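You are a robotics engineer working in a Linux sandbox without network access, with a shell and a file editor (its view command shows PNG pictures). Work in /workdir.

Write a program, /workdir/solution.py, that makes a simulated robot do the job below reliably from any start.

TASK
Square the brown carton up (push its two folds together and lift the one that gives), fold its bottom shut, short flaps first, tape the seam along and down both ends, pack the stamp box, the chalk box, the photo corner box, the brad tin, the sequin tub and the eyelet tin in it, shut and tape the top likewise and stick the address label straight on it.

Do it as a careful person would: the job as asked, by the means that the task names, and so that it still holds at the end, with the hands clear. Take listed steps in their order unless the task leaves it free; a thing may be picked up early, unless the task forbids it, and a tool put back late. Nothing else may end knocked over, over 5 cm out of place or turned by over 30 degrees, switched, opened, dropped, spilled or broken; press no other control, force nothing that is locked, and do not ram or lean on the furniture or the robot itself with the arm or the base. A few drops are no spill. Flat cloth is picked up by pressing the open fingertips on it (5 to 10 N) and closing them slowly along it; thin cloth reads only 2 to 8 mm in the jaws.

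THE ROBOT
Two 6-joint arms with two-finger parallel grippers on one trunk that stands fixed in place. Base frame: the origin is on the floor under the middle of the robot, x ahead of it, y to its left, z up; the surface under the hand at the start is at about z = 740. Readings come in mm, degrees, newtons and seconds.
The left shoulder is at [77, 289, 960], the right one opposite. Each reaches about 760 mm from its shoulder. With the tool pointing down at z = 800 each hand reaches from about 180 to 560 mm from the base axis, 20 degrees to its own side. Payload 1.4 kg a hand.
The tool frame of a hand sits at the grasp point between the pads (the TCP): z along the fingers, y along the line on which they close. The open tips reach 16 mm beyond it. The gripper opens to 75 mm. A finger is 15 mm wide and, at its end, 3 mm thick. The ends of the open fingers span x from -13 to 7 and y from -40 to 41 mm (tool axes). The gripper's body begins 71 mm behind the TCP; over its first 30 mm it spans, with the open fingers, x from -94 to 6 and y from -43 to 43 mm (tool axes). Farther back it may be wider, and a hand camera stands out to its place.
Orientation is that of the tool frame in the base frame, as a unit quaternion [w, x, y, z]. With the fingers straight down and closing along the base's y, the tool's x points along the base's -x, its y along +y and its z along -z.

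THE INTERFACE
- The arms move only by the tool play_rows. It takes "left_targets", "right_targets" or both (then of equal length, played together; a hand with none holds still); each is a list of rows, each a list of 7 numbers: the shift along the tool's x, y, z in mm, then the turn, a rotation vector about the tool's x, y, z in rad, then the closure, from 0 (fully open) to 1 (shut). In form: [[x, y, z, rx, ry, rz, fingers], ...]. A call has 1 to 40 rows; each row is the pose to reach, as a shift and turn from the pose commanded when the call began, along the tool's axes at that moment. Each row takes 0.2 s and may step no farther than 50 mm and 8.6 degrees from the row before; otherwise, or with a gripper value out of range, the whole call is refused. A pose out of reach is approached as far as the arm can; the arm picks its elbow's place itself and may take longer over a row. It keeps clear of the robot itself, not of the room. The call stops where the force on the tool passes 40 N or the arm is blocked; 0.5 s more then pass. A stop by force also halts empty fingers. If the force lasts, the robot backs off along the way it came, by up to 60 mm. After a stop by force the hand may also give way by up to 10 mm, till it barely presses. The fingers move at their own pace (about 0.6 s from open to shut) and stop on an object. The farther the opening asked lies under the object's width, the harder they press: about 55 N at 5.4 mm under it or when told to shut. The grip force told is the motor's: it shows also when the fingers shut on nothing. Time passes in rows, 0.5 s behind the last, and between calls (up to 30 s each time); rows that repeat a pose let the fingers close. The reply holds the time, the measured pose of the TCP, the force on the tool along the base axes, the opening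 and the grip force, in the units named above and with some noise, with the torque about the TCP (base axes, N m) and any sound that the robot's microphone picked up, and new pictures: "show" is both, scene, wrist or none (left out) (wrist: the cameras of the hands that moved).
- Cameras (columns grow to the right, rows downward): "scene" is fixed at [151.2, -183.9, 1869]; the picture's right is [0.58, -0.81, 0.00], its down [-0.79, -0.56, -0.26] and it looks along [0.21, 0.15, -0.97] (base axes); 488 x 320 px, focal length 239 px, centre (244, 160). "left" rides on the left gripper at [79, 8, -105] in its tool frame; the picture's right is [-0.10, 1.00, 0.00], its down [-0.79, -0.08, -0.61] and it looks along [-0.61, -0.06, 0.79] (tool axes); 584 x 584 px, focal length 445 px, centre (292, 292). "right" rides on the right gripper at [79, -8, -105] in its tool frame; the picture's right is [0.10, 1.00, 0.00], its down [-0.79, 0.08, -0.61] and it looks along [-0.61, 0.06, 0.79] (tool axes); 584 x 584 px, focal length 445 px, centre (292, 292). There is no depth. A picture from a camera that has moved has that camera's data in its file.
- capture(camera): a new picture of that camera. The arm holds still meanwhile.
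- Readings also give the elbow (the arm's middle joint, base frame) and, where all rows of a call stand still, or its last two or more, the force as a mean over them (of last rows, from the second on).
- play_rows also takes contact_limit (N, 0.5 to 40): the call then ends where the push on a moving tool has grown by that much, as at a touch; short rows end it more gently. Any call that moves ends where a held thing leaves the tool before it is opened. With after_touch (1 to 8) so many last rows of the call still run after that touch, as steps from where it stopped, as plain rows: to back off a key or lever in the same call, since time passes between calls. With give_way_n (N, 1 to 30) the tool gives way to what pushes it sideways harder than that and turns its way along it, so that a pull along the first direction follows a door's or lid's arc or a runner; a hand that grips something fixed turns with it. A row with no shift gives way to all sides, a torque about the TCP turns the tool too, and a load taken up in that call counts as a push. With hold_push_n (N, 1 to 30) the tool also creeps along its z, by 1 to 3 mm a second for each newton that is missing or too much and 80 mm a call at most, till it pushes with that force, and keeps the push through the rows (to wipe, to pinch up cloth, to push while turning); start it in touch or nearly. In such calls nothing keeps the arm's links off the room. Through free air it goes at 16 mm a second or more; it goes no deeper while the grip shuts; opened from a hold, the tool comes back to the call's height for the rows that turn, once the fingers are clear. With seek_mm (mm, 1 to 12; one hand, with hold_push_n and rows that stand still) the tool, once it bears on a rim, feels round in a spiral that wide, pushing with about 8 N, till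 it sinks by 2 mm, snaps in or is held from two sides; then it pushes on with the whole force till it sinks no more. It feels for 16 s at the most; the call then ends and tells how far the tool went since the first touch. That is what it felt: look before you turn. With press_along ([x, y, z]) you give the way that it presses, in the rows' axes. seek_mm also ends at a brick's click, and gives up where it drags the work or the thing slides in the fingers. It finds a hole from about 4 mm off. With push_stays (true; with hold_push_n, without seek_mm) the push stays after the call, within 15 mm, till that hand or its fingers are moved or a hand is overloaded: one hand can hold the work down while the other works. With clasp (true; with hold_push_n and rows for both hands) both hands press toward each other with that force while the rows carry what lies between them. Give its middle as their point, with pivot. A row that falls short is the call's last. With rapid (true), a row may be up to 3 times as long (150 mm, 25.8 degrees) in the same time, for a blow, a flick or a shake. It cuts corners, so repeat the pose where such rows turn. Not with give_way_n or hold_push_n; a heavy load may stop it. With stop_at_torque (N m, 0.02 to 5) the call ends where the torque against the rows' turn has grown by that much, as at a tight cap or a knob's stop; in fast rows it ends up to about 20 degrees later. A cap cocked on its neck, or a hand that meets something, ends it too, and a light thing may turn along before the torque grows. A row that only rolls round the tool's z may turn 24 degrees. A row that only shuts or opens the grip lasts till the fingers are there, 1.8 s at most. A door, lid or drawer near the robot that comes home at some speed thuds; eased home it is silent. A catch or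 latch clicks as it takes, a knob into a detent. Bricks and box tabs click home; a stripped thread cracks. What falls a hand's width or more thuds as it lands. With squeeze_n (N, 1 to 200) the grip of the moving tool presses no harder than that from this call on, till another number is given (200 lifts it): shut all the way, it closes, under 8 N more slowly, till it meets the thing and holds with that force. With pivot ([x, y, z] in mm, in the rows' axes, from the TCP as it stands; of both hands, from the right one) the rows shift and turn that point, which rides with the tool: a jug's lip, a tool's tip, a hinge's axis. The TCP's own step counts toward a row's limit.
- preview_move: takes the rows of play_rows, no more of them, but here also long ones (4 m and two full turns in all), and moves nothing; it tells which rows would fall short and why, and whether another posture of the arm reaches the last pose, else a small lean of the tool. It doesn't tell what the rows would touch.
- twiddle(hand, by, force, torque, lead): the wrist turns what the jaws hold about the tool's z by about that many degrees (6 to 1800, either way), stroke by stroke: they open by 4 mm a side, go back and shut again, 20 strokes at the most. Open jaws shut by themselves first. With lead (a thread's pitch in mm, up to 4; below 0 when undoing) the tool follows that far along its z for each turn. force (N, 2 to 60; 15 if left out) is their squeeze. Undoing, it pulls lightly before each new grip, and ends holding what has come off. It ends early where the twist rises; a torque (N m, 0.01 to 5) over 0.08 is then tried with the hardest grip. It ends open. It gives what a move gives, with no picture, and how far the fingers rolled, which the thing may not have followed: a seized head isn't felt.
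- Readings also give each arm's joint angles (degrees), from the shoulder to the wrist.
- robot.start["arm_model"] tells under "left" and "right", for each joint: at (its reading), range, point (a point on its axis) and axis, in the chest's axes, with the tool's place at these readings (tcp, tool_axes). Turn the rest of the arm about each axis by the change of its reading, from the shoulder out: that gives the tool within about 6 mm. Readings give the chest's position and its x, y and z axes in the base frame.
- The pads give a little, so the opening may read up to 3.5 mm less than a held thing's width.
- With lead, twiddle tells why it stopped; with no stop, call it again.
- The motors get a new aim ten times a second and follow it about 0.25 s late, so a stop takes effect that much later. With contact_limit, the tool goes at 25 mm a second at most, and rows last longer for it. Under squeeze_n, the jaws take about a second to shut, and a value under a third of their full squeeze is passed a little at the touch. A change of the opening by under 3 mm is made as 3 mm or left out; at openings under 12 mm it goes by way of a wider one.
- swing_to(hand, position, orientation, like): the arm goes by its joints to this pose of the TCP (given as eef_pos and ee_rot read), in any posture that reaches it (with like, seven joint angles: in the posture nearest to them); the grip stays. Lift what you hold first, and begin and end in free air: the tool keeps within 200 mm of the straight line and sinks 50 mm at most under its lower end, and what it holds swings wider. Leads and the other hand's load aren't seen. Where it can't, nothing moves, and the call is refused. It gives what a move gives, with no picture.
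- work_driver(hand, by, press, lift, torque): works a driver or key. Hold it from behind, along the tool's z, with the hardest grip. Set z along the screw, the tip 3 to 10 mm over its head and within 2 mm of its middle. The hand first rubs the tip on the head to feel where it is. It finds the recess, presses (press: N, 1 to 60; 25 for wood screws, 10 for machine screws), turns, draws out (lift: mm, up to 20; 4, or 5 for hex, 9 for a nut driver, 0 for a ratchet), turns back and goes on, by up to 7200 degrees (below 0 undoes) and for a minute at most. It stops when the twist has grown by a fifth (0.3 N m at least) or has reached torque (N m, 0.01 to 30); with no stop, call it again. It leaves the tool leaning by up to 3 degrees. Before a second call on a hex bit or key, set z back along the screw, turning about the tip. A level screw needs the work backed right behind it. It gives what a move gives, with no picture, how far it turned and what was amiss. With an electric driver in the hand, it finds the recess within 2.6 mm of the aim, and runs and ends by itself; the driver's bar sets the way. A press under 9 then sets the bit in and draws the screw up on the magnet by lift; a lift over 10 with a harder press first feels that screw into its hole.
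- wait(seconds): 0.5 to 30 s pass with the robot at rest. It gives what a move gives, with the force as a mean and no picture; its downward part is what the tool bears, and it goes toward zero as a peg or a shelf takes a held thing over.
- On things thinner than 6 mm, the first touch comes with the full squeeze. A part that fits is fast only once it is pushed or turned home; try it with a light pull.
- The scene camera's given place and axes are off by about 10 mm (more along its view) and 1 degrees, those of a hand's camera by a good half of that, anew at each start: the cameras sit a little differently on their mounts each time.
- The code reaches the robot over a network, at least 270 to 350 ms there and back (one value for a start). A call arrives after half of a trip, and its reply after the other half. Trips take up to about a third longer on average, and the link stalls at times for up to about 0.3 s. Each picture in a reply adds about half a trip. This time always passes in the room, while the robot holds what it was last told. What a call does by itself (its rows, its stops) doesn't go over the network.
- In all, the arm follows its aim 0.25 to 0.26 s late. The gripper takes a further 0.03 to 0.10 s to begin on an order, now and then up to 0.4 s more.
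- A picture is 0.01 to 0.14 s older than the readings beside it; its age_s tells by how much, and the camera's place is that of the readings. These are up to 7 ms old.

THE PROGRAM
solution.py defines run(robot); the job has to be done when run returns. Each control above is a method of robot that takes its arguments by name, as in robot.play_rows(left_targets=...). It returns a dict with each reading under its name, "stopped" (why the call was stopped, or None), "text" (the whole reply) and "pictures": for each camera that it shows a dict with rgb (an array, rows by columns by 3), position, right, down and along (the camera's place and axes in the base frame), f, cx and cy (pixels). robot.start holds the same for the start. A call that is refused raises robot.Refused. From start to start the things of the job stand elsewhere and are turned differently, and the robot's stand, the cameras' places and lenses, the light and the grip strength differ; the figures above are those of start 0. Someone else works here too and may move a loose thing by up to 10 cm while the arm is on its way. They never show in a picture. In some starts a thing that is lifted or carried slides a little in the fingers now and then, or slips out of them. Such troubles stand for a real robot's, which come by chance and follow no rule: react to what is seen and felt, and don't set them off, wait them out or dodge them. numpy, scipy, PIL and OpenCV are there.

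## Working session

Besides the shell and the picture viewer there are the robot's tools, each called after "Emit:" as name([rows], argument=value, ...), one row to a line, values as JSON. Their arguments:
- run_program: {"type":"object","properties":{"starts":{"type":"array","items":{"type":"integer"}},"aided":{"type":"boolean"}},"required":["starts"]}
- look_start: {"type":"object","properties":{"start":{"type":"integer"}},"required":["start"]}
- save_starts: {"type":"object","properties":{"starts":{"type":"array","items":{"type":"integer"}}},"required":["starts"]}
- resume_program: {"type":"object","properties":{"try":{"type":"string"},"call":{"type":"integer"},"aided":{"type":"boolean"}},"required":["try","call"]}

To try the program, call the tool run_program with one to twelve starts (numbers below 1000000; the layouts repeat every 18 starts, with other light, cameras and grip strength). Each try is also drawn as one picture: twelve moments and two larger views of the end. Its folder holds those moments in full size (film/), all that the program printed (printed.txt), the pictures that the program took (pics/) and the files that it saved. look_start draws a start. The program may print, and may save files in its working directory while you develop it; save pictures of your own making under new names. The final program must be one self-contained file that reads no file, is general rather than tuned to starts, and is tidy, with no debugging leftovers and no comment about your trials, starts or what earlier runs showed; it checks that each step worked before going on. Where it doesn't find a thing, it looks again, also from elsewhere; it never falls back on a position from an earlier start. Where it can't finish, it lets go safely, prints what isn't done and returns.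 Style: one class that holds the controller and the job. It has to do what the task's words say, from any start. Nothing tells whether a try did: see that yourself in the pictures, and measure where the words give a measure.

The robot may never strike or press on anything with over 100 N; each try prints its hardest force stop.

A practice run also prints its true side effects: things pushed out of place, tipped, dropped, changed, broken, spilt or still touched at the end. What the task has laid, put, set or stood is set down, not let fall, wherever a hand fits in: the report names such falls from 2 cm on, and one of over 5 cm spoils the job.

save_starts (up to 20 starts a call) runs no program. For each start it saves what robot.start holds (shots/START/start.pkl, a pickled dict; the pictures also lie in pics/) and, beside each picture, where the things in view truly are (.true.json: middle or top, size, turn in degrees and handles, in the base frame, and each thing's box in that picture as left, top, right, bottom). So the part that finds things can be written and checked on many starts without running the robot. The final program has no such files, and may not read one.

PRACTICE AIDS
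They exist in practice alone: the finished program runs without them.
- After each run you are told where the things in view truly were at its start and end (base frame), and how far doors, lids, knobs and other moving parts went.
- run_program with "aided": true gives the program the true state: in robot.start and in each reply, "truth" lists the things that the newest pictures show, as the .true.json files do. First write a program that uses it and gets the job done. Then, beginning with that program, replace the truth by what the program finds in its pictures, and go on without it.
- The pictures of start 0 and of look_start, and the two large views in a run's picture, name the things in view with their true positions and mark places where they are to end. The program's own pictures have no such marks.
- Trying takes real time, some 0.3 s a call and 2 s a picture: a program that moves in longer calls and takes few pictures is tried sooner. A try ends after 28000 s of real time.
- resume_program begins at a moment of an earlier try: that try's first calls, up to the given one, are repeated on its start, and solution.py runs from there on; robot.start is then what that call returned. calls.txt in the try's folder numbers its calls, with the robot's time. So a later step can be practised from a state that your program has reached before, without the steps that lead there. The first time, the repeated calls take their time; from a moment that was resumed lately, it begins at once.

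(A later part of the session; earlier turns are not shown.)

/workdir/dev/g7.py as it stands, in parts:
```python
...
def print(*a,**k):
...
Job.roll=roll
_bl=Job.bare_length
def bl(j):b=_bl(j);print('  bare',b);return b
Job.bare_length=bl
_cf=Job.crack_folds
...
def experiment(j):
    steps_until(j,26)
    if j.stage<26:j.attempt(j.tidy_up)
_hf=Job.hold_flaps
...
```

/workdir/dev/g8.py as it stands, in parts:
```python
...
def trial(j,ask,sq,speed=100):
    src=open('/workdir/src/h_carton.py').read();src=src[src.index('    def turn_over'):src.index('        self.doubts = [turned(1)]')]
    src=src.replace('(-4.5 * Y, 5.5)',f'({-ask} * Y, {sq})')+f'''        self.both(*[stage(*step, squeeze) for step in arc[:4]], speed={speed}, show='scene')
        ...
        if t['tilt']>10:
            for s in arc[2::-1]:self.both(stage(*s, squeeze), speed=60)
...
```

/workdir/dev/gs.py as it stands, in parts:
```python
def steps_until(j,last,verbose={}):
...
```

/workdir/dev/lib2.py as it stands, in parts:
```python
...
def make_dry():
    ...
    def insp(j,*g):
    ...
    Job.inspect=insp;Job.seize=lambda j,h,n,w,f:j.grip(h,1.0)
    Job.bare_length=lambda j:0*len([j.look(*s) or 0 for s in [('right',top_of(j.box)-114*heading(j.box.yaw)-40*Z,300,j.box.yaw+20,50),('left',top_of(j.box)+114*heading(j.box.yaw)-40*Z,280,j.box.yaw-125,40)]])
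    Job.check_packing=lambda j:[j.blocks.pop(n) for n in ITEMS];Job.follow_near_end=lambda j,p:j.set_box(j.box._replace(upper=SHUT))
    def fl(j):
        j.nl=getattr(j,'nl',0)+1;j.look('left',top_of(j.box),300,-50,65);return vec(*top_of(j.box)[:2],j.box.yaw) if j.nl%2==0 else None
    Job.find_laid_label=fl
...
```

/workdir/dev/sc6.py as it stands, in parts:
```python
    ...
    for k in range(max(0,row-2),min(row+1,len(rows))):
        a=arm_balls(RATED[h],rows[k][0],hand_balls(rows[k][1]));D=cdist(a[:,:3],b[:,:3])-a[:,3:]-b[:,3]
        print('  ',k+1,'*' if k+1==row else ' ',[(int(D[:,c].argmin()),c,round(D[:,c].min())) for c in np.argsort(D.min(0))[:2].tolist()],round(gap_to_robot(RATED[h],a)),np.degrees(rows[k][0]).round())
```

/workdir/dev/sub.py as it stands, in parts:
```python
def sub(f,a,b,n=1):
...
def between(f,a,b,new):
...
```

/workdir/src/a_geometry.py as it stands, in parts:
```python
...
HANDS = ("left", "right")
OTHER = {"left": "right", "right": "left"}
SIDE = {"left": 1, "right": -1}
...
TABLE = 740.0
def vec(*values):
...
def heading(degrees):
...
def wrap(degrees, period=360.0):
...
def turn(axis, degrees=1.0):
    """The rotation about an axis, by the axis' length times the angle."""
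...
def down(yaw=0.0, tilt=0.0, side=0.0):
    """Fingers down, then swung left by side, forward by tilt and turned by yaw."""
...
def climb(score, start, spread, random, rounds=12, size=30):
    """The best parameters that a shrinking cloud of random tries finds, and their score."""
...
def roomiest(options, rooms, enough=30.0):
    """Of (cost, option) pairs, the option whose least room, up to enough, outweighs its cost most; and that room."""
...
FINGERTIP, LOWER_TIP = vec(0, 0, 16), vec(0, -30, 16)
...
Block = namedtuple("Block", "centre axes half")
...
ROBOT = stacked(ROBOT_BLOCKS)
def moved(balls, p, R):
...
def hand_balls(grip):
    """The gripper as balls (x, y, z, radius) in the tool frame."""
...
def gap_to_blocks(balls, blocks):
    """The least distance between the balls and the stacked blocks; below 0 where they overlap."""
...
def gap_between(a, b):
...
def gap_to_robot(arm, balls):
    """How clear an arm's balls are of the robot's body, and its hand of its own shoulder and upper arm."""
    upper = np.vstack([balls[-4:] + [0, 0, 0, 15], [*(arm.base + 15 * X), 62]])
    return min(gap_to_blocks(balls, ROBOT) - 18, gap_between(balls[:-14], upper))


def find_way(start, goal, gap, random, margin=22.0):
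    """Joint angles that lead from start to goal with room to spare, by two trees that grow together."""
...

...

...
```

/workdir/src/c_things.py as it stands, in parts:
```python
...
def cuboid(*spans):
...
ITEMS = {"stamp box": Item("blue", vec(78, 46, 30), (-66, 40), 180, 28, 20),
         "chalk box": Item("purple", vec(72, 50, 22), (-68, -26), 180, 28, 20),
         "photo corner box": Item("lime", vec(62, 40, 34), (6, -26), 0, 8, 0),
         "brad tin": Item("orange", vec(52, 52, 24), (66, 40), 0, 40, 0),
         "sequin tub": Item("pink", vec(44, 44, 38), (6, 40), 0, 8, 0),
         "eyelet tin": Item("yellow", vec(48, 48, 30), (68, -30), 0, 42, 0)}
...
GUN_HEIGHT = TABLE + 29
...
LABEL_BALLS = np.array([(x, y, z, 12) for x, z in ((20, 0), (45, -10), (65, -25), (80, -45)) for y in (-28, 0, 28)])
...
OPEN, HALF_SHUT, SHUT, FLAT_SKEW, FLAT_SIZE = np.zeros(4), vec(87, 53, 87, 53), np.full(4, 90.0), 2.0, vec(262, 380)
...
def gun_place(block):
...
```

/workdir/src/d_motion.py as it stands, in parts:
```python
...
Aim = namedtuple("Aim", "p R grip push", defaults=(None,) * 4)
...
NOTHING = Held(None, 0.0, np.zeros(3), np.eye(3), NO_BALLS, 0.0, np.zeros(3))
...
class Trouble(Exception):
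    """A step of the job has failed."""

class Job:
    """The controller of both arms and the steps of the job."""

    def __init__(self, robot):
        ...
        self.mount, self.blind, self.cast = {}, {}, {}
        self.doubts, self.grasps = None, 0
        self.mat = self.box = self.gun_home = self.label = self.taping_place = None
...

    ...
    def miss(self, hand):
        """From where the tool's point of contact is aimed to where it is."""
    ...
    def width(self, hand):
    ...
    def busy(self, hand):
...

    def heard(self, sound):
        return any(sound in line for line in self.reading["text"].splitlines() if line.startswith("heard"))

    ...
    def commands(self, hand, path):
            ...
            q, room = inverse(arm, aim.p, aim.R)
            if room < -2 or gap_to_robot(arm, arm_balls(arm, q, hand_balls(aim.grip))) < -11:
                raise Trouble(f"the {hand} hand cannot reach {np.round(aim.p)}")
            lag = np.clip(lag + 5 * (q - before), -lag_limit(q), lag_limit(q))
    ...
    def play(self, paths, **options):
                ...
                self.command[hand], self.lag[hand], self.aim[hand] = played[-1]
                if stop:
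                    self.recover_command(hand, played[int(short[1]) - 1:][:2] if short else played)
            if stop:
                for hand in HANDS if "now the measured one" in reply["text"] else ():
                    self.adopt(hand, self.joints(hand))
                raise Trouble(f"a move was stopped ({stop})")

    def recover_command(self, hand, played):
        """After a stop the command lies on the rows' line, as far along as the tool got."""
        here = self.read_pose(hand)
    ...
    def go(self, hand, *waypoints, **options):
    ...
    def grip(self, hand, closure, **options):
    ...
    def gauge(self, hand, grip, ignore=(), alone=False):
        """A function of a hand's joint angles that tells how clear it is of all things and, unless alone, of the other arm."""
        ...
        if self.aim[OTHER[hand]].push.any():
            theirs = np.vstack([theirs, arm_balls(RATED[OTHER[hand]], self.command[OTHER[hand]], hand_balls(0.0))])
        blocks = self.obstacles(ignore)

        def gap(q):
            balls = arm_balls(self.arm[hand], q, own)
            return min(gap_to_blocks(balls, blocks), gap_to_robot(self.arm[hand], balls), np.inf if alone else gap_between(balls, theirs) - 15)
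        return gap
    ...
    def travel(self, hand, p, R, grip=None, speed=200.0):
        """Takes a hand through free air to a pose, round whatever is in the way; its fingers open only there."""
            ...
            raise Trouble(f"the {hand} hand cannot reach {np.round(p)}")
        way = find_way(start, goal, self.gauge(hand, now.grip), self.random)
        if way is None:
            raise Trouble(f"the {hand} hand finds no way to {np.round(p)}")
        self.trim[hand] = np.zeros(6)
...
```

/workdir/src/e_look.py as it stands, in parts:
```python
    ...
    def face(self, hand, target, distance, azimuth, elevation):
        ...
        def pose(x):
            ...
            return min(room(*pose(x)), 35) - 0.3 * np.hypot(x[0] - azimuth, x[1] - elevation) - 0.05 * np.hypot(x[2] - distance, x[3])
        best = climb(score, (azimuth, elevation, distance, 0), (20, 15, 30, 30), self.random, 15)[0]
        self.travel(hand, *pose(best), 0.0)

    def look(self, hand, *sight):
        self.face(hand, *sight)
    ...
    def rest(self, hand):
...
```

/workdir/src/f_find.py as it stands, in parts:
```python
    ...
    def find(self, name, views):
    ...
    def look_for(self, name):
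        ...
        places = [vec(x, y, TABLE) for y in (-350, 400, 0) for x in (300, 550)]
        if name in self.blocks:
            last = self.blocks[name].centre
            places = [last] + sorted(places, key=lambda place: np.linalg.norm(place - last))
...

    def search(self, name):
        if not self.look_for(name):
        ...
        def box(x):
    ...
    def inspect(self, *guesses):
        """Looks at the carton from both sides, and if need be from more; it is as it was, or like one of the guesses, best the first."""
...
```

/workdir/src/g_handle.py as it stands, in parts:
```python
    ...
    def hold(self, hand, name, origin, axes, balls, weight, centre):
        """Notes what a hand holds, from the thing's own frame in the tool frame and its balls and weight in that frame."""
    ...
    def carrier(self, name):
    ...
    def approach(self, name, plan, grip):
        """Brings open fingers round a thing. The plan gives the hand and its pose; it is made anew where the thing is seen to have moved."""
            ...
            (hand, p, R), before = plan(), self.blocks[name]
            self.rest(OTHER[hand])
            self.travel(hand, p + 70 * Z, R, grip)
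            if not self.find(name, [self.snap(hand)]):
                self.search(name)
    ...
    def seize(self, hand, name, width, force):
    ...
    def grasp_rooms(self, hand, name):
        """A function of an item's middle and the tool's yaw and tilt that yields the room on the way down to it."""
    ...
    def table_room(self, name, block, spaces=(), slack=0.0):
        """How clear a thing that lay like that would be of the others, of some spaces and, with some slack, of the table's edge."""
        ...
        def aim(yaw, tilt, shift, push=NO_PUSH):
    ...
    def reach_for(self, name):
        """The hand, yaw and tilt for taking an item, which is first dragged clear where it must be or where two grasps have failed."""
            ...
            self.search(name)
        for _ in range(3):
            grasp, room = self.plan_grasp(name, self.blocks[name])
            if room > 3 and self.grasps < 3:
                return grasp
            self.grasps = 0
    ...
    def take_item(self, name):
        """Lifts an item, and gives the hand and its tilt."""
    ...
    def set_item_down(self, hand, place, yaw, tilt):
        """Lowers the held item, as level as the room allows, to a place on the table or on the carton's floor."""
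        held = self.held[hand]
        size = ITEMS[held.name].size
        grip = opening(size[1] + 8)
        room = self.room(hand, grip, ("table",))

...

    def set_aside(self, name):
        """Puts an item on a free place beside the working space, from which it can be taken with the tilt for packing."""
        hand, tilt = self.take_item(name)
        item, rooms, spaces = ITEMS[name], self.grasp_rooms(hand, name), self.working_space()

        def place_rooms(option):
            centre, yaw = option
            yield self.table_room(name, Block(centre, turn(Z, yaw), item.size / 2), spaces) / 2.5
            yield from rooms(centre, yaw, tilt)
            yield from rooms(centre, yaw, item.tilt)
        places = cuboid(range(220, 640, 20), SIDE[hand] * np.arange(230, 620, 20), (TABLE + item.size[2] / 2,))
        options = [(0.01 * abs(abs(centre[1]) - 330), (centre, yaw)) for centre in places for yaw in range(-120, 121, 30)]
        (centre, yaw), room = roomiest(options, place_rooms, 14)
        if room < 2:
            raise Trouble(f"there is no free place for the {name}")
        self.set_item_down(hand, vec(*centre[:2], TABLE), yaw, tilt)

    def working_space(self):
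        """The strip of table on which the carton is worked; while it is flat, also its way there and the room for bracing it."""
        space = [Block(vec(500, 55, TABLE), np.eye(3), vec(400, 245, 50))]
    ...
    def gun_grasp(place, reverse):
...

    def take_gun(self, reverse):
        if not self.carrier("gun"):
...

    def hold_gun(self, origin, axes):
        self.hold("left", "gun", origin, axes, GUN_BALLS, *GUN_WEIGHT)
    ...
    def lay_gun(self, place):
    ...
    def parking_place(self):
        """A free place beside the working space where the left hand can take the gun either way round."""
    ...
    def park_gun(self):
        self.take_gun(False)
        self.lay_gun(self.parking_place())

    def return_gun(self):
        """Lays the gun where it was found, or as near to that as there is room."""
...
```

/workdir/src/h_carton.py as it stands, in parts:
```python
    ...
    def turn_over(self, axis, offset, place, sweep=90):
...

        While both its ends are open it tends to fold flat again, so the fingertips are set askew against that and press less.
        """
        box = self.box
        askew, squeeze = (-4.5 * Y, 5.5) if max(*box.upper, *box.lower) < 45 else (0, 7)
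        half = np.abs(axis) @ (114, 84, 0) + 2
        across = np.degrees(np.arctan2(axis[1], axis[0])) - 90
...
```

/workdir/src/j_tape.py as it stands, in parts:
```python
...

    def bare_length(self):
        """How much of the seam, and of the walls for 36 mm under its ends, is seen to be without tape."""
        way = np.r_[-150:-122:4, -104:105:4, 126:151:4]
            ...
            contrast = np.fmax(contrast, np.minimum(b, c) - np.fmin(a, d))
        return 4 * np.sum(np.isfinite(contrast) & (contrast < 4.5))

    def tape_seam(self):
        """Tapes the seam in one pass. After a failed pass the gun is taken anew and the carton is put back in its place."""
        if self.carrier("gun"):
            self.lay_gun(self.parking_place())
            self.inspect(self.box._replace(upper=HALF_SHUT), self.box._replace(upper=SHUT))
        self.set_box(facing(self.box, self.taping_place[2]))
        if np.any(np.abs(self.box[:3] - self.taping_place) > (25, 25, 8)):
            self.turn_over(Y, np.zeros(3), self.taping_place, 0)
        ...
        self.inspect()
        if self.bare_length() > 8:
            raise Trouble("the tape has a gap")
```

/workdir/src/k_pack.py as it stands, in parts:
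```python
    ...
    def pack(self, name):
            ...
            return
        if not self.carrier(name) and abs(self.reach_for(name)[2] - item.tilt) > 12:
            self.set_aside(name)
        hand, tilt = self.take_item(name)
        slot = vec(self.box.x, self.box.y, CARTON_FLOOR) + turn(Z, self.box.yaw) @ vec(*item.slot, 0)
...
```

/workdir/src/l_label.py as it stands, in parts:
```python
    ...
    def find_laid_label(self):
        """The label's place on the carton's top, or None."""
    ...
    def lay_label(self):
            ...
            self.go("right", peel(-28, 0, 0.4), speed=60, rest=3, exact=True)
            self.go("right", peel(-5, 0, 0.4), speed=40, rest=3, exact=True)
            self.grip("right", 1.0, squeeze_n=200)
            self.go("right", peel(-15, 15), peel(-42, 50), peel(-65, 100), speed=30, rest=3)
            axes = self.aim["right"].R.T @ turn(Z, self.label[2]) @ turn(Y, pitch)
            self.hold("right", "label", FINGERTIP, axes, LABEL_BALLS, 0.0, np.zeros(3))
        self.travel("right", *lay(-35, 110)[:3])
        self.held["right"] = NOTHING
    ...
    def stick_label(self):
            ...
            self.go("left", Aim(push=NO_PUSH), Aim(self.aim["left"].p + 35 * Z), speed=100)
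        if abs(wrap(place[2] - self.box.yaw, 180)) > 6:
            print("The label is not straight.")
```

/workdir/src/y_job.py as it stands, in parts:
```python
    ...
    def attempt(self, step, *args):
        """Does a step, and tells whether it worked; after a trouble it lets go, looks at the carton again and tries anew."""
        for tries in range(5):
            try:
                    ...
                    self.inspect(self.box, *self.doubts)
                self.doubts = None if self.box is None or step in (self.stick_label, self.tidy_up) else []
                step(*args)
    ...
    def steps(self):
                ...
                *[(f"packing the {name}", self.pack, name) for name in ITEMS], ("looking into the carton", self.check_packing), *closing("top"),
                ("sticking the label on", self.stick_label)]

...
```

```bash
cd /workdir/dev; grep -v "heard: rip" ../runs/123_start12/dev.txt | grep -B7 -A3 "finds no way" | cut -c1-170;  grep -B22 -A2 "does not run out" ../runs/123_start12/dev.txt | cut -c1-120; grep -B45 "has a gap" ../runs/123_start1/dev.txt | grep -v "TEXT.*rip" | cut -c1-120;  sed -i 's/a=arm_balls(RATED\[h\],rows\[k\]\[0\],hand_balls(rows\[k\]\[1\]))/a=arm_balls(RATED[h],rows[k][0],hand_balls(0.0))/' sc6.py; OMP_NUM_THREADS=1 python3 sc6.py 123_start3 123_start10
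```

```text
  bend (1, 42.0, 7) True calls [45, 3, 3, 3, 38, 38]
  bend (3, 42.0, 7) True calls [45, 3, 3, 2, 37, 37]
  [647] box [431.  31.  25.  91.] [87. 16. 87. 15.] q0.98 err[-1.3  0.6  0. ] 0.3 W90/90 B90/90/90/90 T84/84/14/14
  [661] box [432.  32.  25.  90.] [87. 53. 87. 53.] q0.98 err[-1.7  0.3  0. ] -0.2 W90/90 B90/90/90/90 T88/88/53/53
fold_long_flaps 615-661
  [672] box [432.  31.  25.  91.] [90. 90. 90. 90.] q0.98 err[-0.9 -0.2  0. ] -0.2 W90/90 B90/90/90/90 T90/90/90/90
  held [12.   3.6 -2.7] [15.  51.9 51.5] place [433.2  32.7  26.7]
In tape_seam, the left hand finds no way to [ 265.  -55. 1012.].
  [689] box [432.  31.  26.  90.] [87. 53. 87. 53.] q0.98 err[-0.4  0.4  0. ] 0.5 W90/90 B90/90/90/90 T88/88/53/53
  [698] box [434.  31.  25.  91.] [87. 53. 87. 53.] q0.94 err[1.5 0.5 0. ] -0.2 W90/90 B90/90/90/90 T88/88/53/53
  [707] box [433.  31.  25.  91.] [90. 90. 90. 90.] q0.98 err[-0.  -0.2  0. ] -0.2 W90/90 B90/90/90/90 T90/90/90/90
    282 (-131, -44) [-130.    1.  -48.] [-0. -1.  3.] [-3. -5. -2.]
  gun -131 handle [-1.9  0.5 -4.3] middle [ -1.9  -0.8 -11.7] tilt 94
  boxoff -131 [ 1.2 -2.1  1. ] 0.6
    284 (-124, -44) [-124.    1.  -48.] [-0. -1.  7.] [ -4.  -0. -10.]
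  TEXT 285 heard: rip
    285 (-124, -44) [-122.    2.  -47.] [-0. -2.  9.] [ -5.   1. -10.]
    286 (-123, -32) [-121.    3.  -45.] [-0. -5.  0.] [ -7.   1. -11.]
  TEXT 287 heard: rip
    287 (-123, -18) [-122.   -0.  -32.] [-0. -4.  0.] [ -7.   1. -11.]
    288 (-123, -6) [-121.   -1.  -22.] [-0. -3.  0.] [ -6.  -2. -11.]
    289 (-121, 4) [-124.   -2.   -9.] [ 0. -2.  0.] [ -5.  -1. -10.]
    290 (-121, 10) [-119.   -3.    5.] [-0.  1.  0.] [-3. -1. -9.]
    291 (-121, 16) [-103.   -0.   12.] [-0.  1.  0.] [-0. -0. -9.]
  TEXT 292 heard: snap, rip
    292 (-105, 12) [-89.   3.   9.] [-0. -1.  0.] [-2.  0.  3.]
    293 (-80, 12) [-80.  -1.   8.] [-0.  0.  0.] [-4.  5. -1.]
  gun -80 handle [-2.8 -1.8 -5.3] middle [ -3.7  -3.9 -13.2] tilt 94
  boxoff -80 [-0.1 -2.1  1. ] 0.6
  TEXT 297 heard: rip
    297 (-60, 12) [-62.  -2.   9.] [2. 2. 0.] [-4.  4. -1.]
    298 (-40, 12) [-43.   0.   9.] [4. 2. 0.] [-5.  3. -0.]
    299 (-20, 12) [-19.   1.  10.] [3. 1. 0.] [-5.  4. -0.]
In tape_seam, the tape does not run out along the seam.
  [309] box [404.  25.  26.  87.] [90. 90. 90. 90.] q0.98 err[-3.1 -0.6 -1. ] 0.9 W88/92 B94/90/53/53 T1/0/-0/2
  [318] box [407.  27.  25.  89.] [87. 53. 87. 53.] q0.96 err[ 0.7  1.7 -1. ] 0.1 W88/92 B94/90/53/53 T1/0/-0/2
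    544 (-123, -18) [-121.   -2.  -29.] [-0. -5.  0.] [ -5.  -0. -12.]
    545 (-123, -6) [-121.   -3.  -16.] [-0. -3.  0.] [ -6.  -1. -11.]
    546 (-121, 4) [-115.   -6.    6.] [-0.  2. -0.] [-3. -1. -8.]
    547 (-121, 10) [-101.    2.   11.] [-0.  0. -0.] [  1.  -1. -10.]
    548 (-105, 12) [-94.   2.   8.] [-0. -1.  0.] [-1. -2. -4.]
    549 (-80, 12) [-83.   0.   8.] [ 2. -1.  0.] [-3. -6.  3.]
  gun -80 handle [-2.5 -0.5 -0.4] middle [-3.5 -1.6 -6.2] tilt 93
  boxoff -80 [-2.1  2.9  0. ] 0.3
    553 (-60, 12) [-64.   1.   8.] [ 5. -2.  0.] [-4.  5.  1.]
    554 (-40, 12) [-43.   2.   8.] [ 8. -4.  0.] [-5.  5.  1.]
    555 (-20, 12) [-23.   1.   8.] [10. -5.  0.] [-5.  4.  2.]
    556 (0, 12) [-0.  1.  8.] [10. -6.  0.] [-5.  4.  2.]
    557 (20, 12) [20. -0.  8.] [10. -6.  0.] [-7.  4.  3.]
    558 (40, 12) [42.  1.  8.] [ 9. -6.  0.] [-7.  4.  2.]
    559 (60, 12) [61. -1.  8.] [ 7. -6.  0.] [-8.  5.  3.]
    560 (80, 12) [82. -1.  7.] [ 6. -5.  0.] [-9.  4.  4.]
  gun 80 handle [-2.9  2.6  2.5] middle [-3.5  2.1 -4.2] tilt 91
  boxoff 80 [-2.1  2.9  0. ] 0.3
    563 (94, 10) [95. -1.  7.] [ 5. -4.  0.] [-10.   4.   2.]
    564 (104, 10) [120.   0. -10.] [-7. -4.  0.] [-8.  4. -2.]
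    565 (126, -10) [122.   4. -14.] [ 0. -4.  0.] [-8.  3. -1.]
    566 (124, -12) [119.   4. -12.] [ 0. -6. -0.] [ 1.  4. -0.]
    567 (124, -23) [118.  -1. -23.] [ 0. -6. -0.] [-2.  6. -0.]
    568 (124, -34) [118.  -1. -31.] [ 0. -5. -2.] [ 6. -0. -0.]
    569 (124, -44) [118.  -1. -45.] [ 0. -4. -2.] [ 4. -0.  0.]
    570 (124, -45) [119.  -1. -46.] [ 0. -3. -1.] [1. 0. 1.]
    571 (124, -45) [120.  -1. -48.] [ 0. -3.  1.] [13. -4. -8.]
    572 (124, -45) [119.   0. -47.] [ 0. -3.  3.] [12. -4. -8.]
  TEXT 573 heard: snap
    573 (124, -45) [120.   0. -46.] [ 0. -3.  3.] [11. -3. -8.]
  [584] box [411.  72.  38.  91.] [90. 90. 90. 90.] q0.98 err[ 0.8 -0.5  0. ] -1.3 W90/90 B-/90/-/- T90/90/90/90
  bare 20
In tape_seam, the tape has a gap.
123_start3 693 left 40 the arm would meet the other arm other push [ -0.   0. -17.] gun
   33   [(12, 47, 38), (12, 46, 46)] 66 [-66. -29.  54. -34.   2.   4.]
   34 * [(12, 48, 41), (12, 47, 43)] 80 [-63. -27.  58. -45.   4.   4.]
   35   [(0, 47, 38), (0, 48, 46)] 90 [-61. -24.  63. -55.   6.   5.]
123_start10 601 left 9 the arm would meet the other arm other push [ -0.   0. -17.] gun
   2   [(0, 47, 34), (0, 46, 41)] 54 [-69. -12.  53. -64.  16.   7.]
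   3 * [(0, 47, 32), (12, 48, 37)] 53 [-69.  -8.  53. -66.  11.  10.]
   4   [(12, 48, 23), (12, 49, 26)] 59 [-68.  -6.  52. -61.   9.   7.]
```

```bash
cd /workdir/dev; grep -H "  label" ../runs/123_start*/dev.txt | grep -v None | cut -c8-; python3 - <<'E'
exec(open('/workdir/dev/sub.py').read())
# margins
sub('a_geometry.py','gap_to_blocks(balls, ROBOT) - 18','gap_to_blocks(balls, ROBOT) - 26')
sub('a_geometry.py','def find_way(start, goal, gap, random, margin=22.0):','def find_way(start, goal, gap, random, margin):')
sub('d_motion.py','hand_balls(aim.grip))) < -11:','hand_balls(aim.grip))) < -19:')
sub('d_motion.py','self.doubts, self.grasps = None, 0','self.doubts, self.grasps, self.wariness, self.drop = None, 0, 0.0, None')
sub('d_motion.py','''            if stop:
                for hand in HANDS if''','''            if stop:
                self.wariness += 4 * bool(short)
                for hand in HANDS if''')
sub('d_motion.py','''                raise Trouble(f"a move was stopped ({stop})")
''','''                raise Trouble(f"a move was stopped ({stop})")
            if any(map(self.has_dropped, HANDS)):
                raise Trouble("a thing has slipped out of the fingers")
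''')
sub('d_motion.py','''    def heard(self''','''    def has_dropped(self, hand):
        return self.width(hand) < self.held[hand].width - 8

    def heard(self''')
sub('d_motion.py','''hand_balls(0.0))])
        blocks''','''hand_balls(0.0)) + [0, 0, 0, 10]])
        blocks''')
sub('d_motion.py','''            return min(gap_to_blocks(balls, blocks), gap_to_robot(self.arm[hand], balls), np.inf if alone else gap_between(balls, theirs) - 15)''',
'''            to_robot = min(gap_to_robot(self.arm[hand], balls), np.inf if alone else gap_between(balls, theirs) - 15)
            return min(gap_to_blocks(balls, blocks), to_robot - self.wariness)''')
sub('d_motion.py','''        way = find_way(start, goal, self.gauge(hand, now.grip), self.random)
''','''        gap = self.gauge(hand, now.grip)
        way = find_way(start, goal, gap, self.random, 22) or find_way(start, goal, gap, self.random, 11)
''')
# carton
sub('h_carton.py','''While both its ends are open it tends to fold flat again, so the fingertips are set askew against that and press less.''','''While both its ends are open it tends to fold flat again, so the fingertips are set askew against that.''')
sub('h_carton.py','''        askew, squeeze = (-4.5 * Y, 5.5) if max(*box.upper, *box.lower) < 45 else (0, 7)
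''','''        askew, squeeze = -4 * Y * (max(*box.upper, *box.lower) < 45), 8.5
''')
# looking
between('f_find.py','''        if name in self.blocks:
            last =''','''    def search(''','''        last = self.blocks[name].centre if name in self.blocks else self.drop
        if last is not None:
            places = [last] + sorted(places, key=lambda place: np.linalg.norm(place - last))
        for place in places:
            hand, views = min(HANDS, key=lambda hand: (self.busy(hand), -SIDE[hand] * place[1])), []
            bearing = np.degrees(np.arctan2(*(place - self.arm[hand].base)[1::-1]))
            for swing in (-25, 25):
                with suppress(NoWay):
                    views.append(self.look(hand, place, 330, bearing + swing, 60))
            if views and self.find(name, views):
                return True
        return False

''')
sub('d_motion.py','''class Job:''','''class NoWay(Trouble):
    """A hand cannot get to a pose, and has not moved."""


class Job:''')
sub('d_motion.py','raise Trouble(f"the {hand} hand cannot reach','raise NoWay(f"the {hand} hand cannot reach',2)
sub('d_motion.py','raise Trouble(f"the {hand} hand finds no way','raise NoWay(f"the {hand} hand finds no way')
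between('e_look.py','''        best = climb(score, (azimuth''','''    def look(''','''        for swing in (0, 15, -15):
            with suppress(NoWay):
                return self.travel(hand, *pose(climb(score, (azimuth + swing, elevation, distance, 0), (20, 15, 30, 30), self.random, 15)[0]), 0.0)
        raise NoWay(f"the {hand} camera cannot be turned to {np.round(target)}")

''')
# handling
sub('g_handle.py','''        held = self.held[hand]
        size = ITEMS[held.name].size''','''        self.rest(OTHER[hand])
        held = self.held[hand]
        size = ITEMS[held.name].size''')
between('g_handle.py','''    def set_aside(''','''    def working_space(''','''    def set_aside(self, name):
        """Puts an item on a free place beside the working space, from which it can be taken with a tilt nearer to that for packing."""
        hand, tilt = self.take_item(name)
        item, rooms, spaces = ITEMS[name], self.grasp_rooms(hand, name), self.working_space()

        def place_rooms(next_tilt, option):
            centre, yaw = option
            yield self.table_room(name, Block(centre, turn(Z, yaw), item.size / 2), spaces) / 2.5
            yield from rooms(centre, yaw, tilt)
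            yield from rooms(centre, yaw, next_tilt)
        places = cuboid(range(220, 740, 20), SIDE[hand] * np.arange(230, 720, 20), (TABLE + item.size[2] / 2,))
        options = [(0.01 * abs(abs(centre[1]) - 330), (centre, yaw)) for centre in places for yaw in range(-120, 121, 30)]
        for leeway in (0, 10, 22, 90):
            (centre, yaw), room = roomiest(options, partial(place_rooms, np.clip(tilt, item.tilt - leeway, item.tilt + leeway)), 14)
            if room > 2:
                return self.set_item_down(hand, vec(*centre[:2], TABLE), yaw, tilt)
        raise Trouble(f"there is no free place for the {name}")

''')
between('g_handle.py','''    def take_gun(''','''    def hold_gun(''','''    def take_gun(self, *reversals):
        """Lifts the gun, the first of some ways round for which there is room."""
        def plan():
            room = self.room("left", 0.2, ("gun", "table"), True)
            grasps = [self.gun_grasp(gun_place(self.blocks["gun"]), reverse) for reverse in reversals]
            return "left", *max(grasps, key=lambda grasp: min(5, room(*grasp), room(grasp[0] + 70 * Z, grasp[1])))
        if not self.carrier("gun"):
            self.approach("gun", plan, 0.2)
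            self.seize("left", "gun", 20, 200)
            place, (p, R) = gun_place(self.blocks["gun"]), self.pose("left")
            self.hold_gun((vec(*place[:2], GUN_HEIGHT) - p) @ R * [1, 0, 1], down(180 * (R[:, 0] @ heading(place[2]) > 0)).T)
            self.go("left", Aim(self.aim["left"].p + 70 * Z), speed=100)

''')
sub('g_handle.py','''        self.take_gun(False)
        self.lay_gun(self.parking_place())''','''        self.take_gun(False, True)
        self.lay_gun(self.parking_place())''')
sub('k_pack.py','''        if not self.carrier(name) and abs(self.reach_for(name)[2] - item.tilt) > 12:
            self.set_aside(name)
''','''        for _ in range(3):
            if not self.carrier(name) and abs(self.reach_for(name)[2] - item.tilt) > 12:
                self.set_aside(name)
''')
sub('j_tape.py','''        if self.carrier("gun"):
            self.lay_gun(self.parking_place())
            self.inspect(self.box._replace(upper=HALF_SHUT), self.box._replace(upper=SHUT))
''','''        if "gun" not in self.blocks:
            self.park_gun()
            self.inspect(self.box._replace(upper=HALF_SHUT), self.box._replace(upper=SHUT))
        if self.box.upper[1] > 89 and self.is_taped():
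            return
''')
sub('j_tape.py','''        if self.bare_length() > 8:
''','''        if not self.is_taped():
''')
sub('j_tape.py','''    def bare_length(self):
        """How much of the seam, and of the walls for 36 mm under its ends, is seen to be without tape."""''','''    def is_taped(self):
        """Whether the seam, and the walls for 36 mm under its ends, are seen to be covered with tape."""''')
sub('j_tape.py','''        return 4 * np.sum(np.isfinite(contrast) & (contrast < 4.5))''','''        return np.sum(np.isfinite(contrast) & (contrast < 4.5)) <= 2 and np.mean(contrast >= 4.5) > 0.7''')
# label
sub('l_label.py','''            self.go("right", peel(-5, 0, 0.4), speed=40, rest=3, exact=True)
            self.grip("right", 1.0, squeeze_n=200)
            self.go("right", peel(-15, 15), peel(-42, 50), peel(-65, 100), speed=30, rest=3)
            axes = self.aim["right"].R.T @ turn(Z, self.label[2]) @ turn(Y, pitch)
            self.hold("right", "label", FINGERTIP, axes, LABEL_BALLS, 0.0, np.zeros(3))
''','''            self.go("right", peel(-6, 0, 0.4), speed=40, rest=3, exact=True)
            short = self.miss("right") @ heading(self.label[2])
            if short < -2.5:
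                self.go("right", peel(short - 11, 0, 0.4), speed=30, rest=3)
            with suppress(Trouble):
                self.grip("right", 1.0, squeeze_n=200)
            axes = self.aim["right"].R.T @ turn(Z, self.label[2]) @ turn(Y, pitch)
            self.hold("right", "label", FINGERTIP, axes, LABEL_BALLS, 0.0, np.zeros(3))
            self.go("right", peel(-15, 15), peel(-42, 50), peel(-65, 100), speed=30, rest=3)
''')
sub('l_label.py','''        if abs(wrap(place[2] - self.box.yaw, 180)) > 6:
            print("The label is not straight.")
''','''
    def check_label(self):
        place = self.find_laid_label()
        if place is None or abs(wrap(place[2] - self.box.yaw, 180)) > 6:
            raise Trouble("the label is not seen to lie straight")
''')
sub('y_job.py','''                ("sticking the label on", self.stick_label)]''','''                ("sticking the label on", self.stick_label), ("getting the label straight", self.check_label)]''')
sub('y_job.py','step in (self.stick_label, self.tidy_up)','step in (self.stick_label, self.check_label, self.tidy_up)')
sub('y_job.py','''            held = self.held[hand]
            if held.name and self.width(hand) < held.width - 8:
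                self.held[hand] = NOTHING
''','''            if self.has_dropped(hand) or f"({hand} hand): the held thing left" in self.reading.get("text", ""):
                self.held[hand], self.drop = NOTHING, vec(*self.pose(hand)[0][:2], TABLE)
''')
sub('y_job.py','''        for tries in range(5):''','''        self.wariness = 0.0
        for tries in range(6):''')
sub('y_job.py','''        if self.carrier("gun"):
            self.lay_gun(self.parking_place())
        if self.gun_home is not None and np.linalg.norm(gun_place(self.blocks["gun"]) - self.gun_home) > 30:
            self.return_gun()
''','''        if self.gun_home is not None:
            if "gun" not in self.blocks:
                self.park_gun()
            if np.linalg.norm(gun_place(self.blocks["gun"]) - self.gun_home) > 30:
                self.return_gun()
''')
E
python3 - <<'E'
import re
s=open('/workdir/dev/g7.py').read()
s=s.replace("_bl=Job.bare_length","_bl=Job.is_taped").replace("Job.bare_length=bl","Job.is_taped=bl").replace("'  bare'","'  taped'").replace("steps_until(j,26)\n    if j.stage<26","steps_until(j,27)\n    if j.stage<27")
open('/workdir/dev/g7.py','w').write(s)
s=open('/workdir/dev/lib2.py').read()
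s=s.replace("Job.bare_length=lambda j:0*len(","Job.is_taped=lambda j:len(").replace("if j.nl%2==0 else None","if j.nl>1 else None")
open('/workdir/dev/lib2.py','w').write(s)
E
cat ../src/i_flaps.py | head -170
```

```text
/123_start1/dev.txt:  label [  1.2 -33.4   0.1]
/123_start10/dev.txt:  label [ -3.3 -36.4   0.8]
/123_start11/dev.txt:  label [ -0.1 -36.2   0.1]
/123_start12/dev.txt:  label [ -5.8 -40.9  -0.3]
/123_start14/dev.txt:  label [  1.7 -33.9   0.5]
/123_start15/dev.txt:  label [ -6.1 -36.    0.9]
/123_start9/dev.txt:  label [ -5.4 -39.   -0.3]

    # --------------------------------------------------------------- the flaps

    def plan_pinch(self, sides, states):
        """How a hand can take one of some flaps by its faces and follow it through states of the carton.

        Gives the hand, a function for its aim in the state of a number, and the room that it has.
        """
        solids = [panels(state) for state in states]
        clear = {hand: self.room(hand, 0.4, ("box",), True) for hand in HANDS}
        others = {side: [stacked([block for name, block in blocks.items() if not name.endswith(str(side))]) for blocks in solids] for side in sides}

        def aim(grasp, number, grip=1.0, back=0.0, press=0.0):
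            _, side, yaw, tilt, along = grasp
            flap = solids[number][f"box upper {side}"]
            R = flap.axes @ down(yaw, tilt)
            return Aim(flap.centre + flap.axes @ vec(0, along * (flap.half[1] - 18), 15) - back * R[:, 2], R, grip, -press * Z)

        def rooms(grasp):
            for number, back in [(0, 60), (-1, 60)] + [(number, 0) for number in range(0, len(states), 2)]:
                p, R = aim(grasp, number, 1.0, back)[:2]
                yield clear[grasp[0]](p, R)
                yield 3 * gap_to_blocks(moved(hand_balls(0.4), p, R), others[grasp[1]][number])
        grasps = product(HANDS, sides, (-90, 90), (0, 15, 30, 45, 60), (-1, -0.6, -0.3, 0, 0.3, 0.6, 1))
        grasp, room = roomiest([(0.1 * abs(grasp[3] - 35) + 2.5 * abs(grasp[4]), grasp) for grasp in grasps], rooms, 40)
        return grasp[0], lambda *how: aim(grasp, *how), room

    def pinch(self, hand, aim, room):
        if room < 0:
            raise Trouble("no hand reaches the flap")
        self.rest(OTHER[hand])
        self.contact[hand] = np.zeros(3)
        self.travel(hand, *aim(0, 0.4, 60)[:3])
        self.go(hand, aim(0, 0.4), speed=80, exact=True)
        self.grip(hand, 1.0, squeeze_n=200)
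        if not 1.2 < self.width(hand) < 7:
            raise Trouble("the flap is not between the fingers")

    def unpinch(self, hand, aim):
        self.grip(hand, 0.5)
        self.go(hand, aim, speed=100)
        self.contact[hand] = FINGERTIP

    def drag(self, place):
        """Drags the standing carton by a long flap to a place; either end of its seam may come to point that way."""
        for _ in range(5):
            self.set_box(facing(self.box, place[2]))
            start = vec(*self.box[:3])
            if np.all(np.abs(place - start) < (12, 12, 4)):
                return
            for part in (1, 0.5):
                states = [self.box._replace(x=x, y=y, yaw=yaw) for x, y, yaw in np.linspace(start, start + part * (place - start), 9)]
                hand, aim, room = self.plan_pinch((1, 3), states)
                if room > 10:
                    break
            self.pinch(hand, aim, room)
            self.doubts = states[4::4]
            self.go(hand, *[aim(number) for number in range(1, 9)], speed=70, rest=2)
            self.set_box(states[-1])
            self.unpinch(hand, aim(8, 0.5, 60))
            self.inspect()
        raise Trouble("the carton does not follow the fingers")

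    def plan_bend(self, box, side, angle):
        return self.plan_pinch([side], [folded(box, [side], part) for part in np.linspace(box.upper[side], angle, 7)])

    def bend(self, side, angle, press):
        """Bends a flap by its faces while pressing the carton down, and tells whether it gave; a blocked flap prises the fingers open."""
        hand, aim, room = self.plan_bend(self.box, side, angle)
        self.pinch(hand, aim, room)
        before = self.box
        self.set_box(folded(before, [side], 0.4 * angle))
        self.go(hand, *[aim(number, 1.0, 0, press) for number in range(7)], speed=60, rest=3)
        gave = self.width(hand) < 12
        if gave and self.miss(hand)[2] > 8:
            self.go(hand, aim(6, 1.0, 0, 1.7 * press), rest=3)
        self.go(hand, aim(4, 1.0, 0, 0.4 * press), aim(2), speed=60)
        self.unpinch(hand, aim(2, 0.5, 60))
        if not gave:
            self.set_box(before)
        return gave

    def crease(self, sides):
        """Bends flaps half way in, one by one, and tells whether they gave; after that they fold without pushing the carton away."""
        for _ in range(2):
            fresh = [side for side in sides if self.box.upper[side] < 8]
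            if fresh:
                gave = all(self.bend(side, CREASE, 7) for side in fresh)
                self.inspect()
                if not gave:
                    return False
        return True

    def fold_short_flaps(self):
        """Bends both short flaps far into the carton and keeps them there till they have set."""
        self.set_box(facing(self.box, -60))
        if np.any(np.abs(vec(*self.box[:3]) - self.work_place(-60)) > (25, 30, 10)):
            self.drag(self.work_place(-60))
        if not self.crease([0, 2]):
            for side in (1, 3):
                self.bend(side, -25, 2)
                self.inspect()
            raise Trouble("a long flap stood in the way of a short one")

        def aim(hand, swing, angle, off=0.0, push=0.0):
            lean = np.interp(angle, (0, 90, 120, 150), (50, 45, 38, 24))
            R = turn(Z, self.box.yaw + 90 + swing) @ frame(vec(0.1, -SIDE[hand] * sin(lean), -cos(lean)), SIDE[hand] * Y)
            return flap_aim(self.box, 1 + SIDE[hand], angle, R, 58, off, push)
        swings, options = {}, [(0.7 * abs(swing), swing) for swing in range(-30, 31, 5)]
        for hand in HANDS:
            room = self.room(hand, 1.0, ("box",), True)
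            swings[hand] = roomiest(options, lambda swing: (room(*aim(hand, swing, *step)) for step in ((5, 18), (55, 60), (150,))), 50)[0]
        stage = lambda *how: [aim(hand, swings[hand], *how) for hand in HANDS]
        self.begin(stage(min(self.box.upper[::2]) - 8, 18))
        self.doubts = [folded(self.box, [0, 2], 87)]
        self.both(*[stage(angle) for angle in np.linspace(min(self.box.upper[::2]) - 8, 148, 11)], speed=80, rest=2, exact=True)
        for push in range(1, 7):
            if np.mean([self.flap_angle(hand, 1 + SIDE[hand]) for hand in HANDS]) < 142:
                self.both(stage(148, 0, push), rest=3)
        self.pause(15)
        self.both(*[stage(angle) for angle in np.linspace(148, 75, 5)], stage(55, 60), speed=80)
        self.inspect(*self.doubts, self.box)
        if min(self.box.upper[::2]) < 60:
            raise Trouble("the short flaps spring back too far")
        self.choose_taping_place()

    def flap_angle(self, hand, side):
        """How far a flap is folded if the hand's fingertips lie on it."""
        flap = panels(folded(self.box, [side], 0))[f"box upper {side}"]
        out, _, up = (self.touch_point(hand) - flap.centre) @ flap.axes + FLAP / 2 * Z
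        return np.degrees(np.arctan2(-out, up) + 4 / np.hypot(out, up))

    def fold_long_flaps(self):
        """Brings the carton to where it will be taped, and presses both long flaps shut; they stay more than half folded."""
        x, y, yaw = self.taping_place
        there = facing(self.box, yaw)._replace(x=x, y=y, yaw=yaw)
        if any(there.upper[side] < 8 and self.plan_bend(there, side, CREASE)[2] < 12 for side in (1, 3)):
            self.drag(self.work_place(10))
            self.crease([1, 3])
        self.drag(self.taping_place)
        self.crease([1, 3])

        def aim(hand, yaw, tilt, angle, push=0.0, off=0.0):
            R = down(self.box.yaw + yaw, tilt, -SIDE[hand] * np.interp(angle, (0, 90), (40, 30)))
            return flap_aim(self.box, 2 - SIDE[hand], angle, R, 68, off, push)
        leans, options = {}, [(0.5 * abs(yaw) + 0.5 * abs(tilt - 30), (yaw, tilt)) for yaw in range(-40, 41, 10) for tilt in range(10, 56, 5)]
        for hand in HANDS:
            room = self.room(hand, 1.0, ("box",), True)
            leans[hand] = roomiest(options, lambda lean: (room(*aim(hand, *lean, *step)) for step in ((5, 0, 25), (30, 0, 50), (90,))), 60)[0]
        stages = lambda *steps: [[aim(hand, *leans[hand], *step) for hand in HANDS] for step in steps]
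        angle, push = min(self.box.upper[1::2]), 4.0
        self.begin(*stages((angle - 6, 0, 25)))
        self.doubts = [folded(self.box, [1, 3], 53)]
        self.both(*stages((angle - 4,)), speed=50, rest=2, exact=True)
        while angle < 86 and push < 12:
            self.both(*stages((min(angle + 14, 92), push)), speed=40, rest=3)
            before, angle = angle, np.mean([self.flap_angle(hand, 2 - SIDE[hand]) for hand in HANDS])
            push += 1.0 * (angle < before + 7)
        self.pause(10)
        self.both(*stages((70, 3), (45,), (30, 0, 50)), speed=60)
        self.inspect(*self.doubts, self.box)
        if min(self.box.upper[1::2]) < 42:
            raise Trouble("the long flaps spring back too far")
```

```bash
cd /workdir; wc -l src/*.py; ls dev; cat dev/mk2.sh; cat dev/g7.py; ls runs | tail -20
```

```text
   308 src/a_geometry.py
    77 src/b_sight.py
   147 src/c_things.py
   298 src/d_motion.py
   224 src/e_look.py
   113 src/f_find.py
   256 src/g_handle.py
   156 src/h_carton.py
   163 src/i_flaps.py
   201 src/j_tape.py
    51 src/k_pack.py
    96 src/l_label.py
    79 src/y_job.py
     4 src/z_run.py
  2173 total
ag.py
ag2.py
ag3.py
allT.pkl
an1.py
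an10.py
an11.py
an2.py
an3.py
an4.py
an5.py
an6.py
an7.py
an8.py
an9.py
ba1.py
ba10.pkl
ba2.py
ba28.pkl
ba3.py
ba46.pkl
bl.py
bl2.py
bot0.py
cache
dev2.py
devlog.py
e1.py
e10.py
e11.py
e12.py
e13.py
e14.py
e15.py
e16.py
e17.py
e18.py
e19.py
e2.py
e20.py
e21.py
e22.py
e23.py
e24.py
e25.py
e26.py
e27.py
e28.py
e29.py
e3.py
e30.py
e31.py
e32.py
e33.py
e34.py
e35.py
e36.py
e37.py
e38.py
e39.py
e4.py
e40.py
e41.py
e5.py
e6.py
e7.py
e8.py
e9.py
film.py
g1.py
g2.py
g3.py
g4.py
g5.py
g6.py
g7.py
g8.py
gs.py
hm.py
k1.py
k2.py
k3.py
k4.py
k5.py
k6.py
kin.py
lagrows.pkl
lg.py
lib.py
lib0.py
lib2.py
mask_left.npy
mask_right.npy
mk.sh
mk2.sh
oo.py
ov.py
p0_head.py
p0b_space.py
p0c_sight.py
p0d_things.py
p1_motion.py
pv.pkl
pv.py
q1.py
q2.py
q3.py
q4.py
rect.py
sc.py
sc2.py
sc3.py
sc4.py
sc5.py
sc6.py
sub.py
t1.py
t2.py
t3.py
t4.py
t5.py
t6.py
t7.py
t8.py
t9.py
t_find.py
tile.py
tl.py
true10.pkl
true28.pkl
true46.pkl
u1.py
u2.py
u3.py
u4.py
u5.py
u6.py
v0.py
v1.py
v2.py
v3.py
v4.py
v5.py
v6.py
v7.py
v8.py
w0.py
w1.py
w2.py
x0.py
x1.py
x2.py
#!/bin/bash
cd /workdir/dev; cat ../src/[a-y]_*.py dev2.py "$@" > /workdir/solution.py; python3 -m py_compile /workdir/solution.py
import builtins
def print(*a,**k):
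    s=' '.join(str(x) for x in a)
    with open('dev.txt','a') as f:f.write(s+'\n')
    if s.startswith(('In ','FAILED','Not done','While','The ','Traceback','time')) or 'Error' in s:builtins.print(s[:230] if 'Error' not in s else s)
def gun_err(j,tag):
    if 'truth' not in j.reading:return
    j.note(j.robot.capture(camera='scene'));t=j.robot.T.get('red tape gun')
    if t and t['n']==j.robot.n and 'handles' in t:
        p,R=j.pose('left');h=j.held['left'];G=R@h.axes;o=p+R@h.origin
        print('  gun',tag,'handle',(t['handles'][0]-o)@G,'middle',(t['centre']-o)@G-GUN_MIDDLE,'tilt',t['tilt'])
    t=j.robot.T.get('carton')
    if t and t['n']==j.robot.n:
        e=min((t['centre']-panels(j.box)[f'box wall {k}'].centre for k in(1,3)),key=np.linalg.norm);print('  boxoff',tag,e@turn(Z,j.box.yaw),round(wrap(t['yaw']-j.box.yaw,180),1))
_roll=Job.roll
def roll(j,*a,**k):
    _roll(j,*a,**k);print('   ',j.robot.n,a[1:3],j.roller().round(),j.steering.round(),np.round(j.reading['left_wrist_force']@turn(Z,j.box.yaw)))
    if a[1:3] in((-131,-44),(-80,12),(80,12)):gun_err(j,a[1])
Job.roll=roll
_bl=Job.is_taped
def bl(j):b=_bl(j);print('  taped',b);return b
Job.is_taped=bl
_cf=Job.crack_folds
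def cf(j,d):print('  crack',d);return _cf(j,d)
Job.crack_folds=cf
_li=Job.look_inside
def li(j):_li(j);print('  inside',[n for n in ITEMS if n in j.blocks and within(plan_of(j.box),j.blocks[n].centre[:2])])
Job.look_inside=li
_fl=Job.find_laid_label
def fl(j):p=_fl(j);print('  label',p if p is None else np.r_[(vec(*p[:2],0)-top_of(j.box))@turn(Z,j.box.yaw)[:,:2],p[2]-j.box.yaw]);return p
Job.find_laid_label=fl
_bd=Job.bend
def bd(j,*a):
    g=_bd(j,*a);l=[x[2] for x in j.robot.log[-6:] if x[0]=='play_rows'];print('  bend',a,g,'calls',[round(max(r['left_width'],0) if 'left_targets' in k else r['right_width']) for n,k,r in j.robot.log[-6:] if n=='play_rows']);return g
Job.bend=bd
def experiment(j):
    steps_until(j,27)
    if j.stage<27:j.attempt(j.tidy_up)
_hf=Job.hold_flaps
def hf(j,*a):
    try:_hf(j,*a)
    finally:print('  held',(j.touch_point('right')-top_of(j.box))@turn(Z,j.box.yaw),vec(*a),'place',j.taping_place)
Job.hold_flaps=hf
120_start5
121_start9
122_start1
123_start1
123_start10
123_start11
123_start12
123_start13
123_start14
123_start15
123_start2
123_start3
123_start5
123_start9
124_start3
125_start3
126_start3
127_start3
128_start3
129_start3
```

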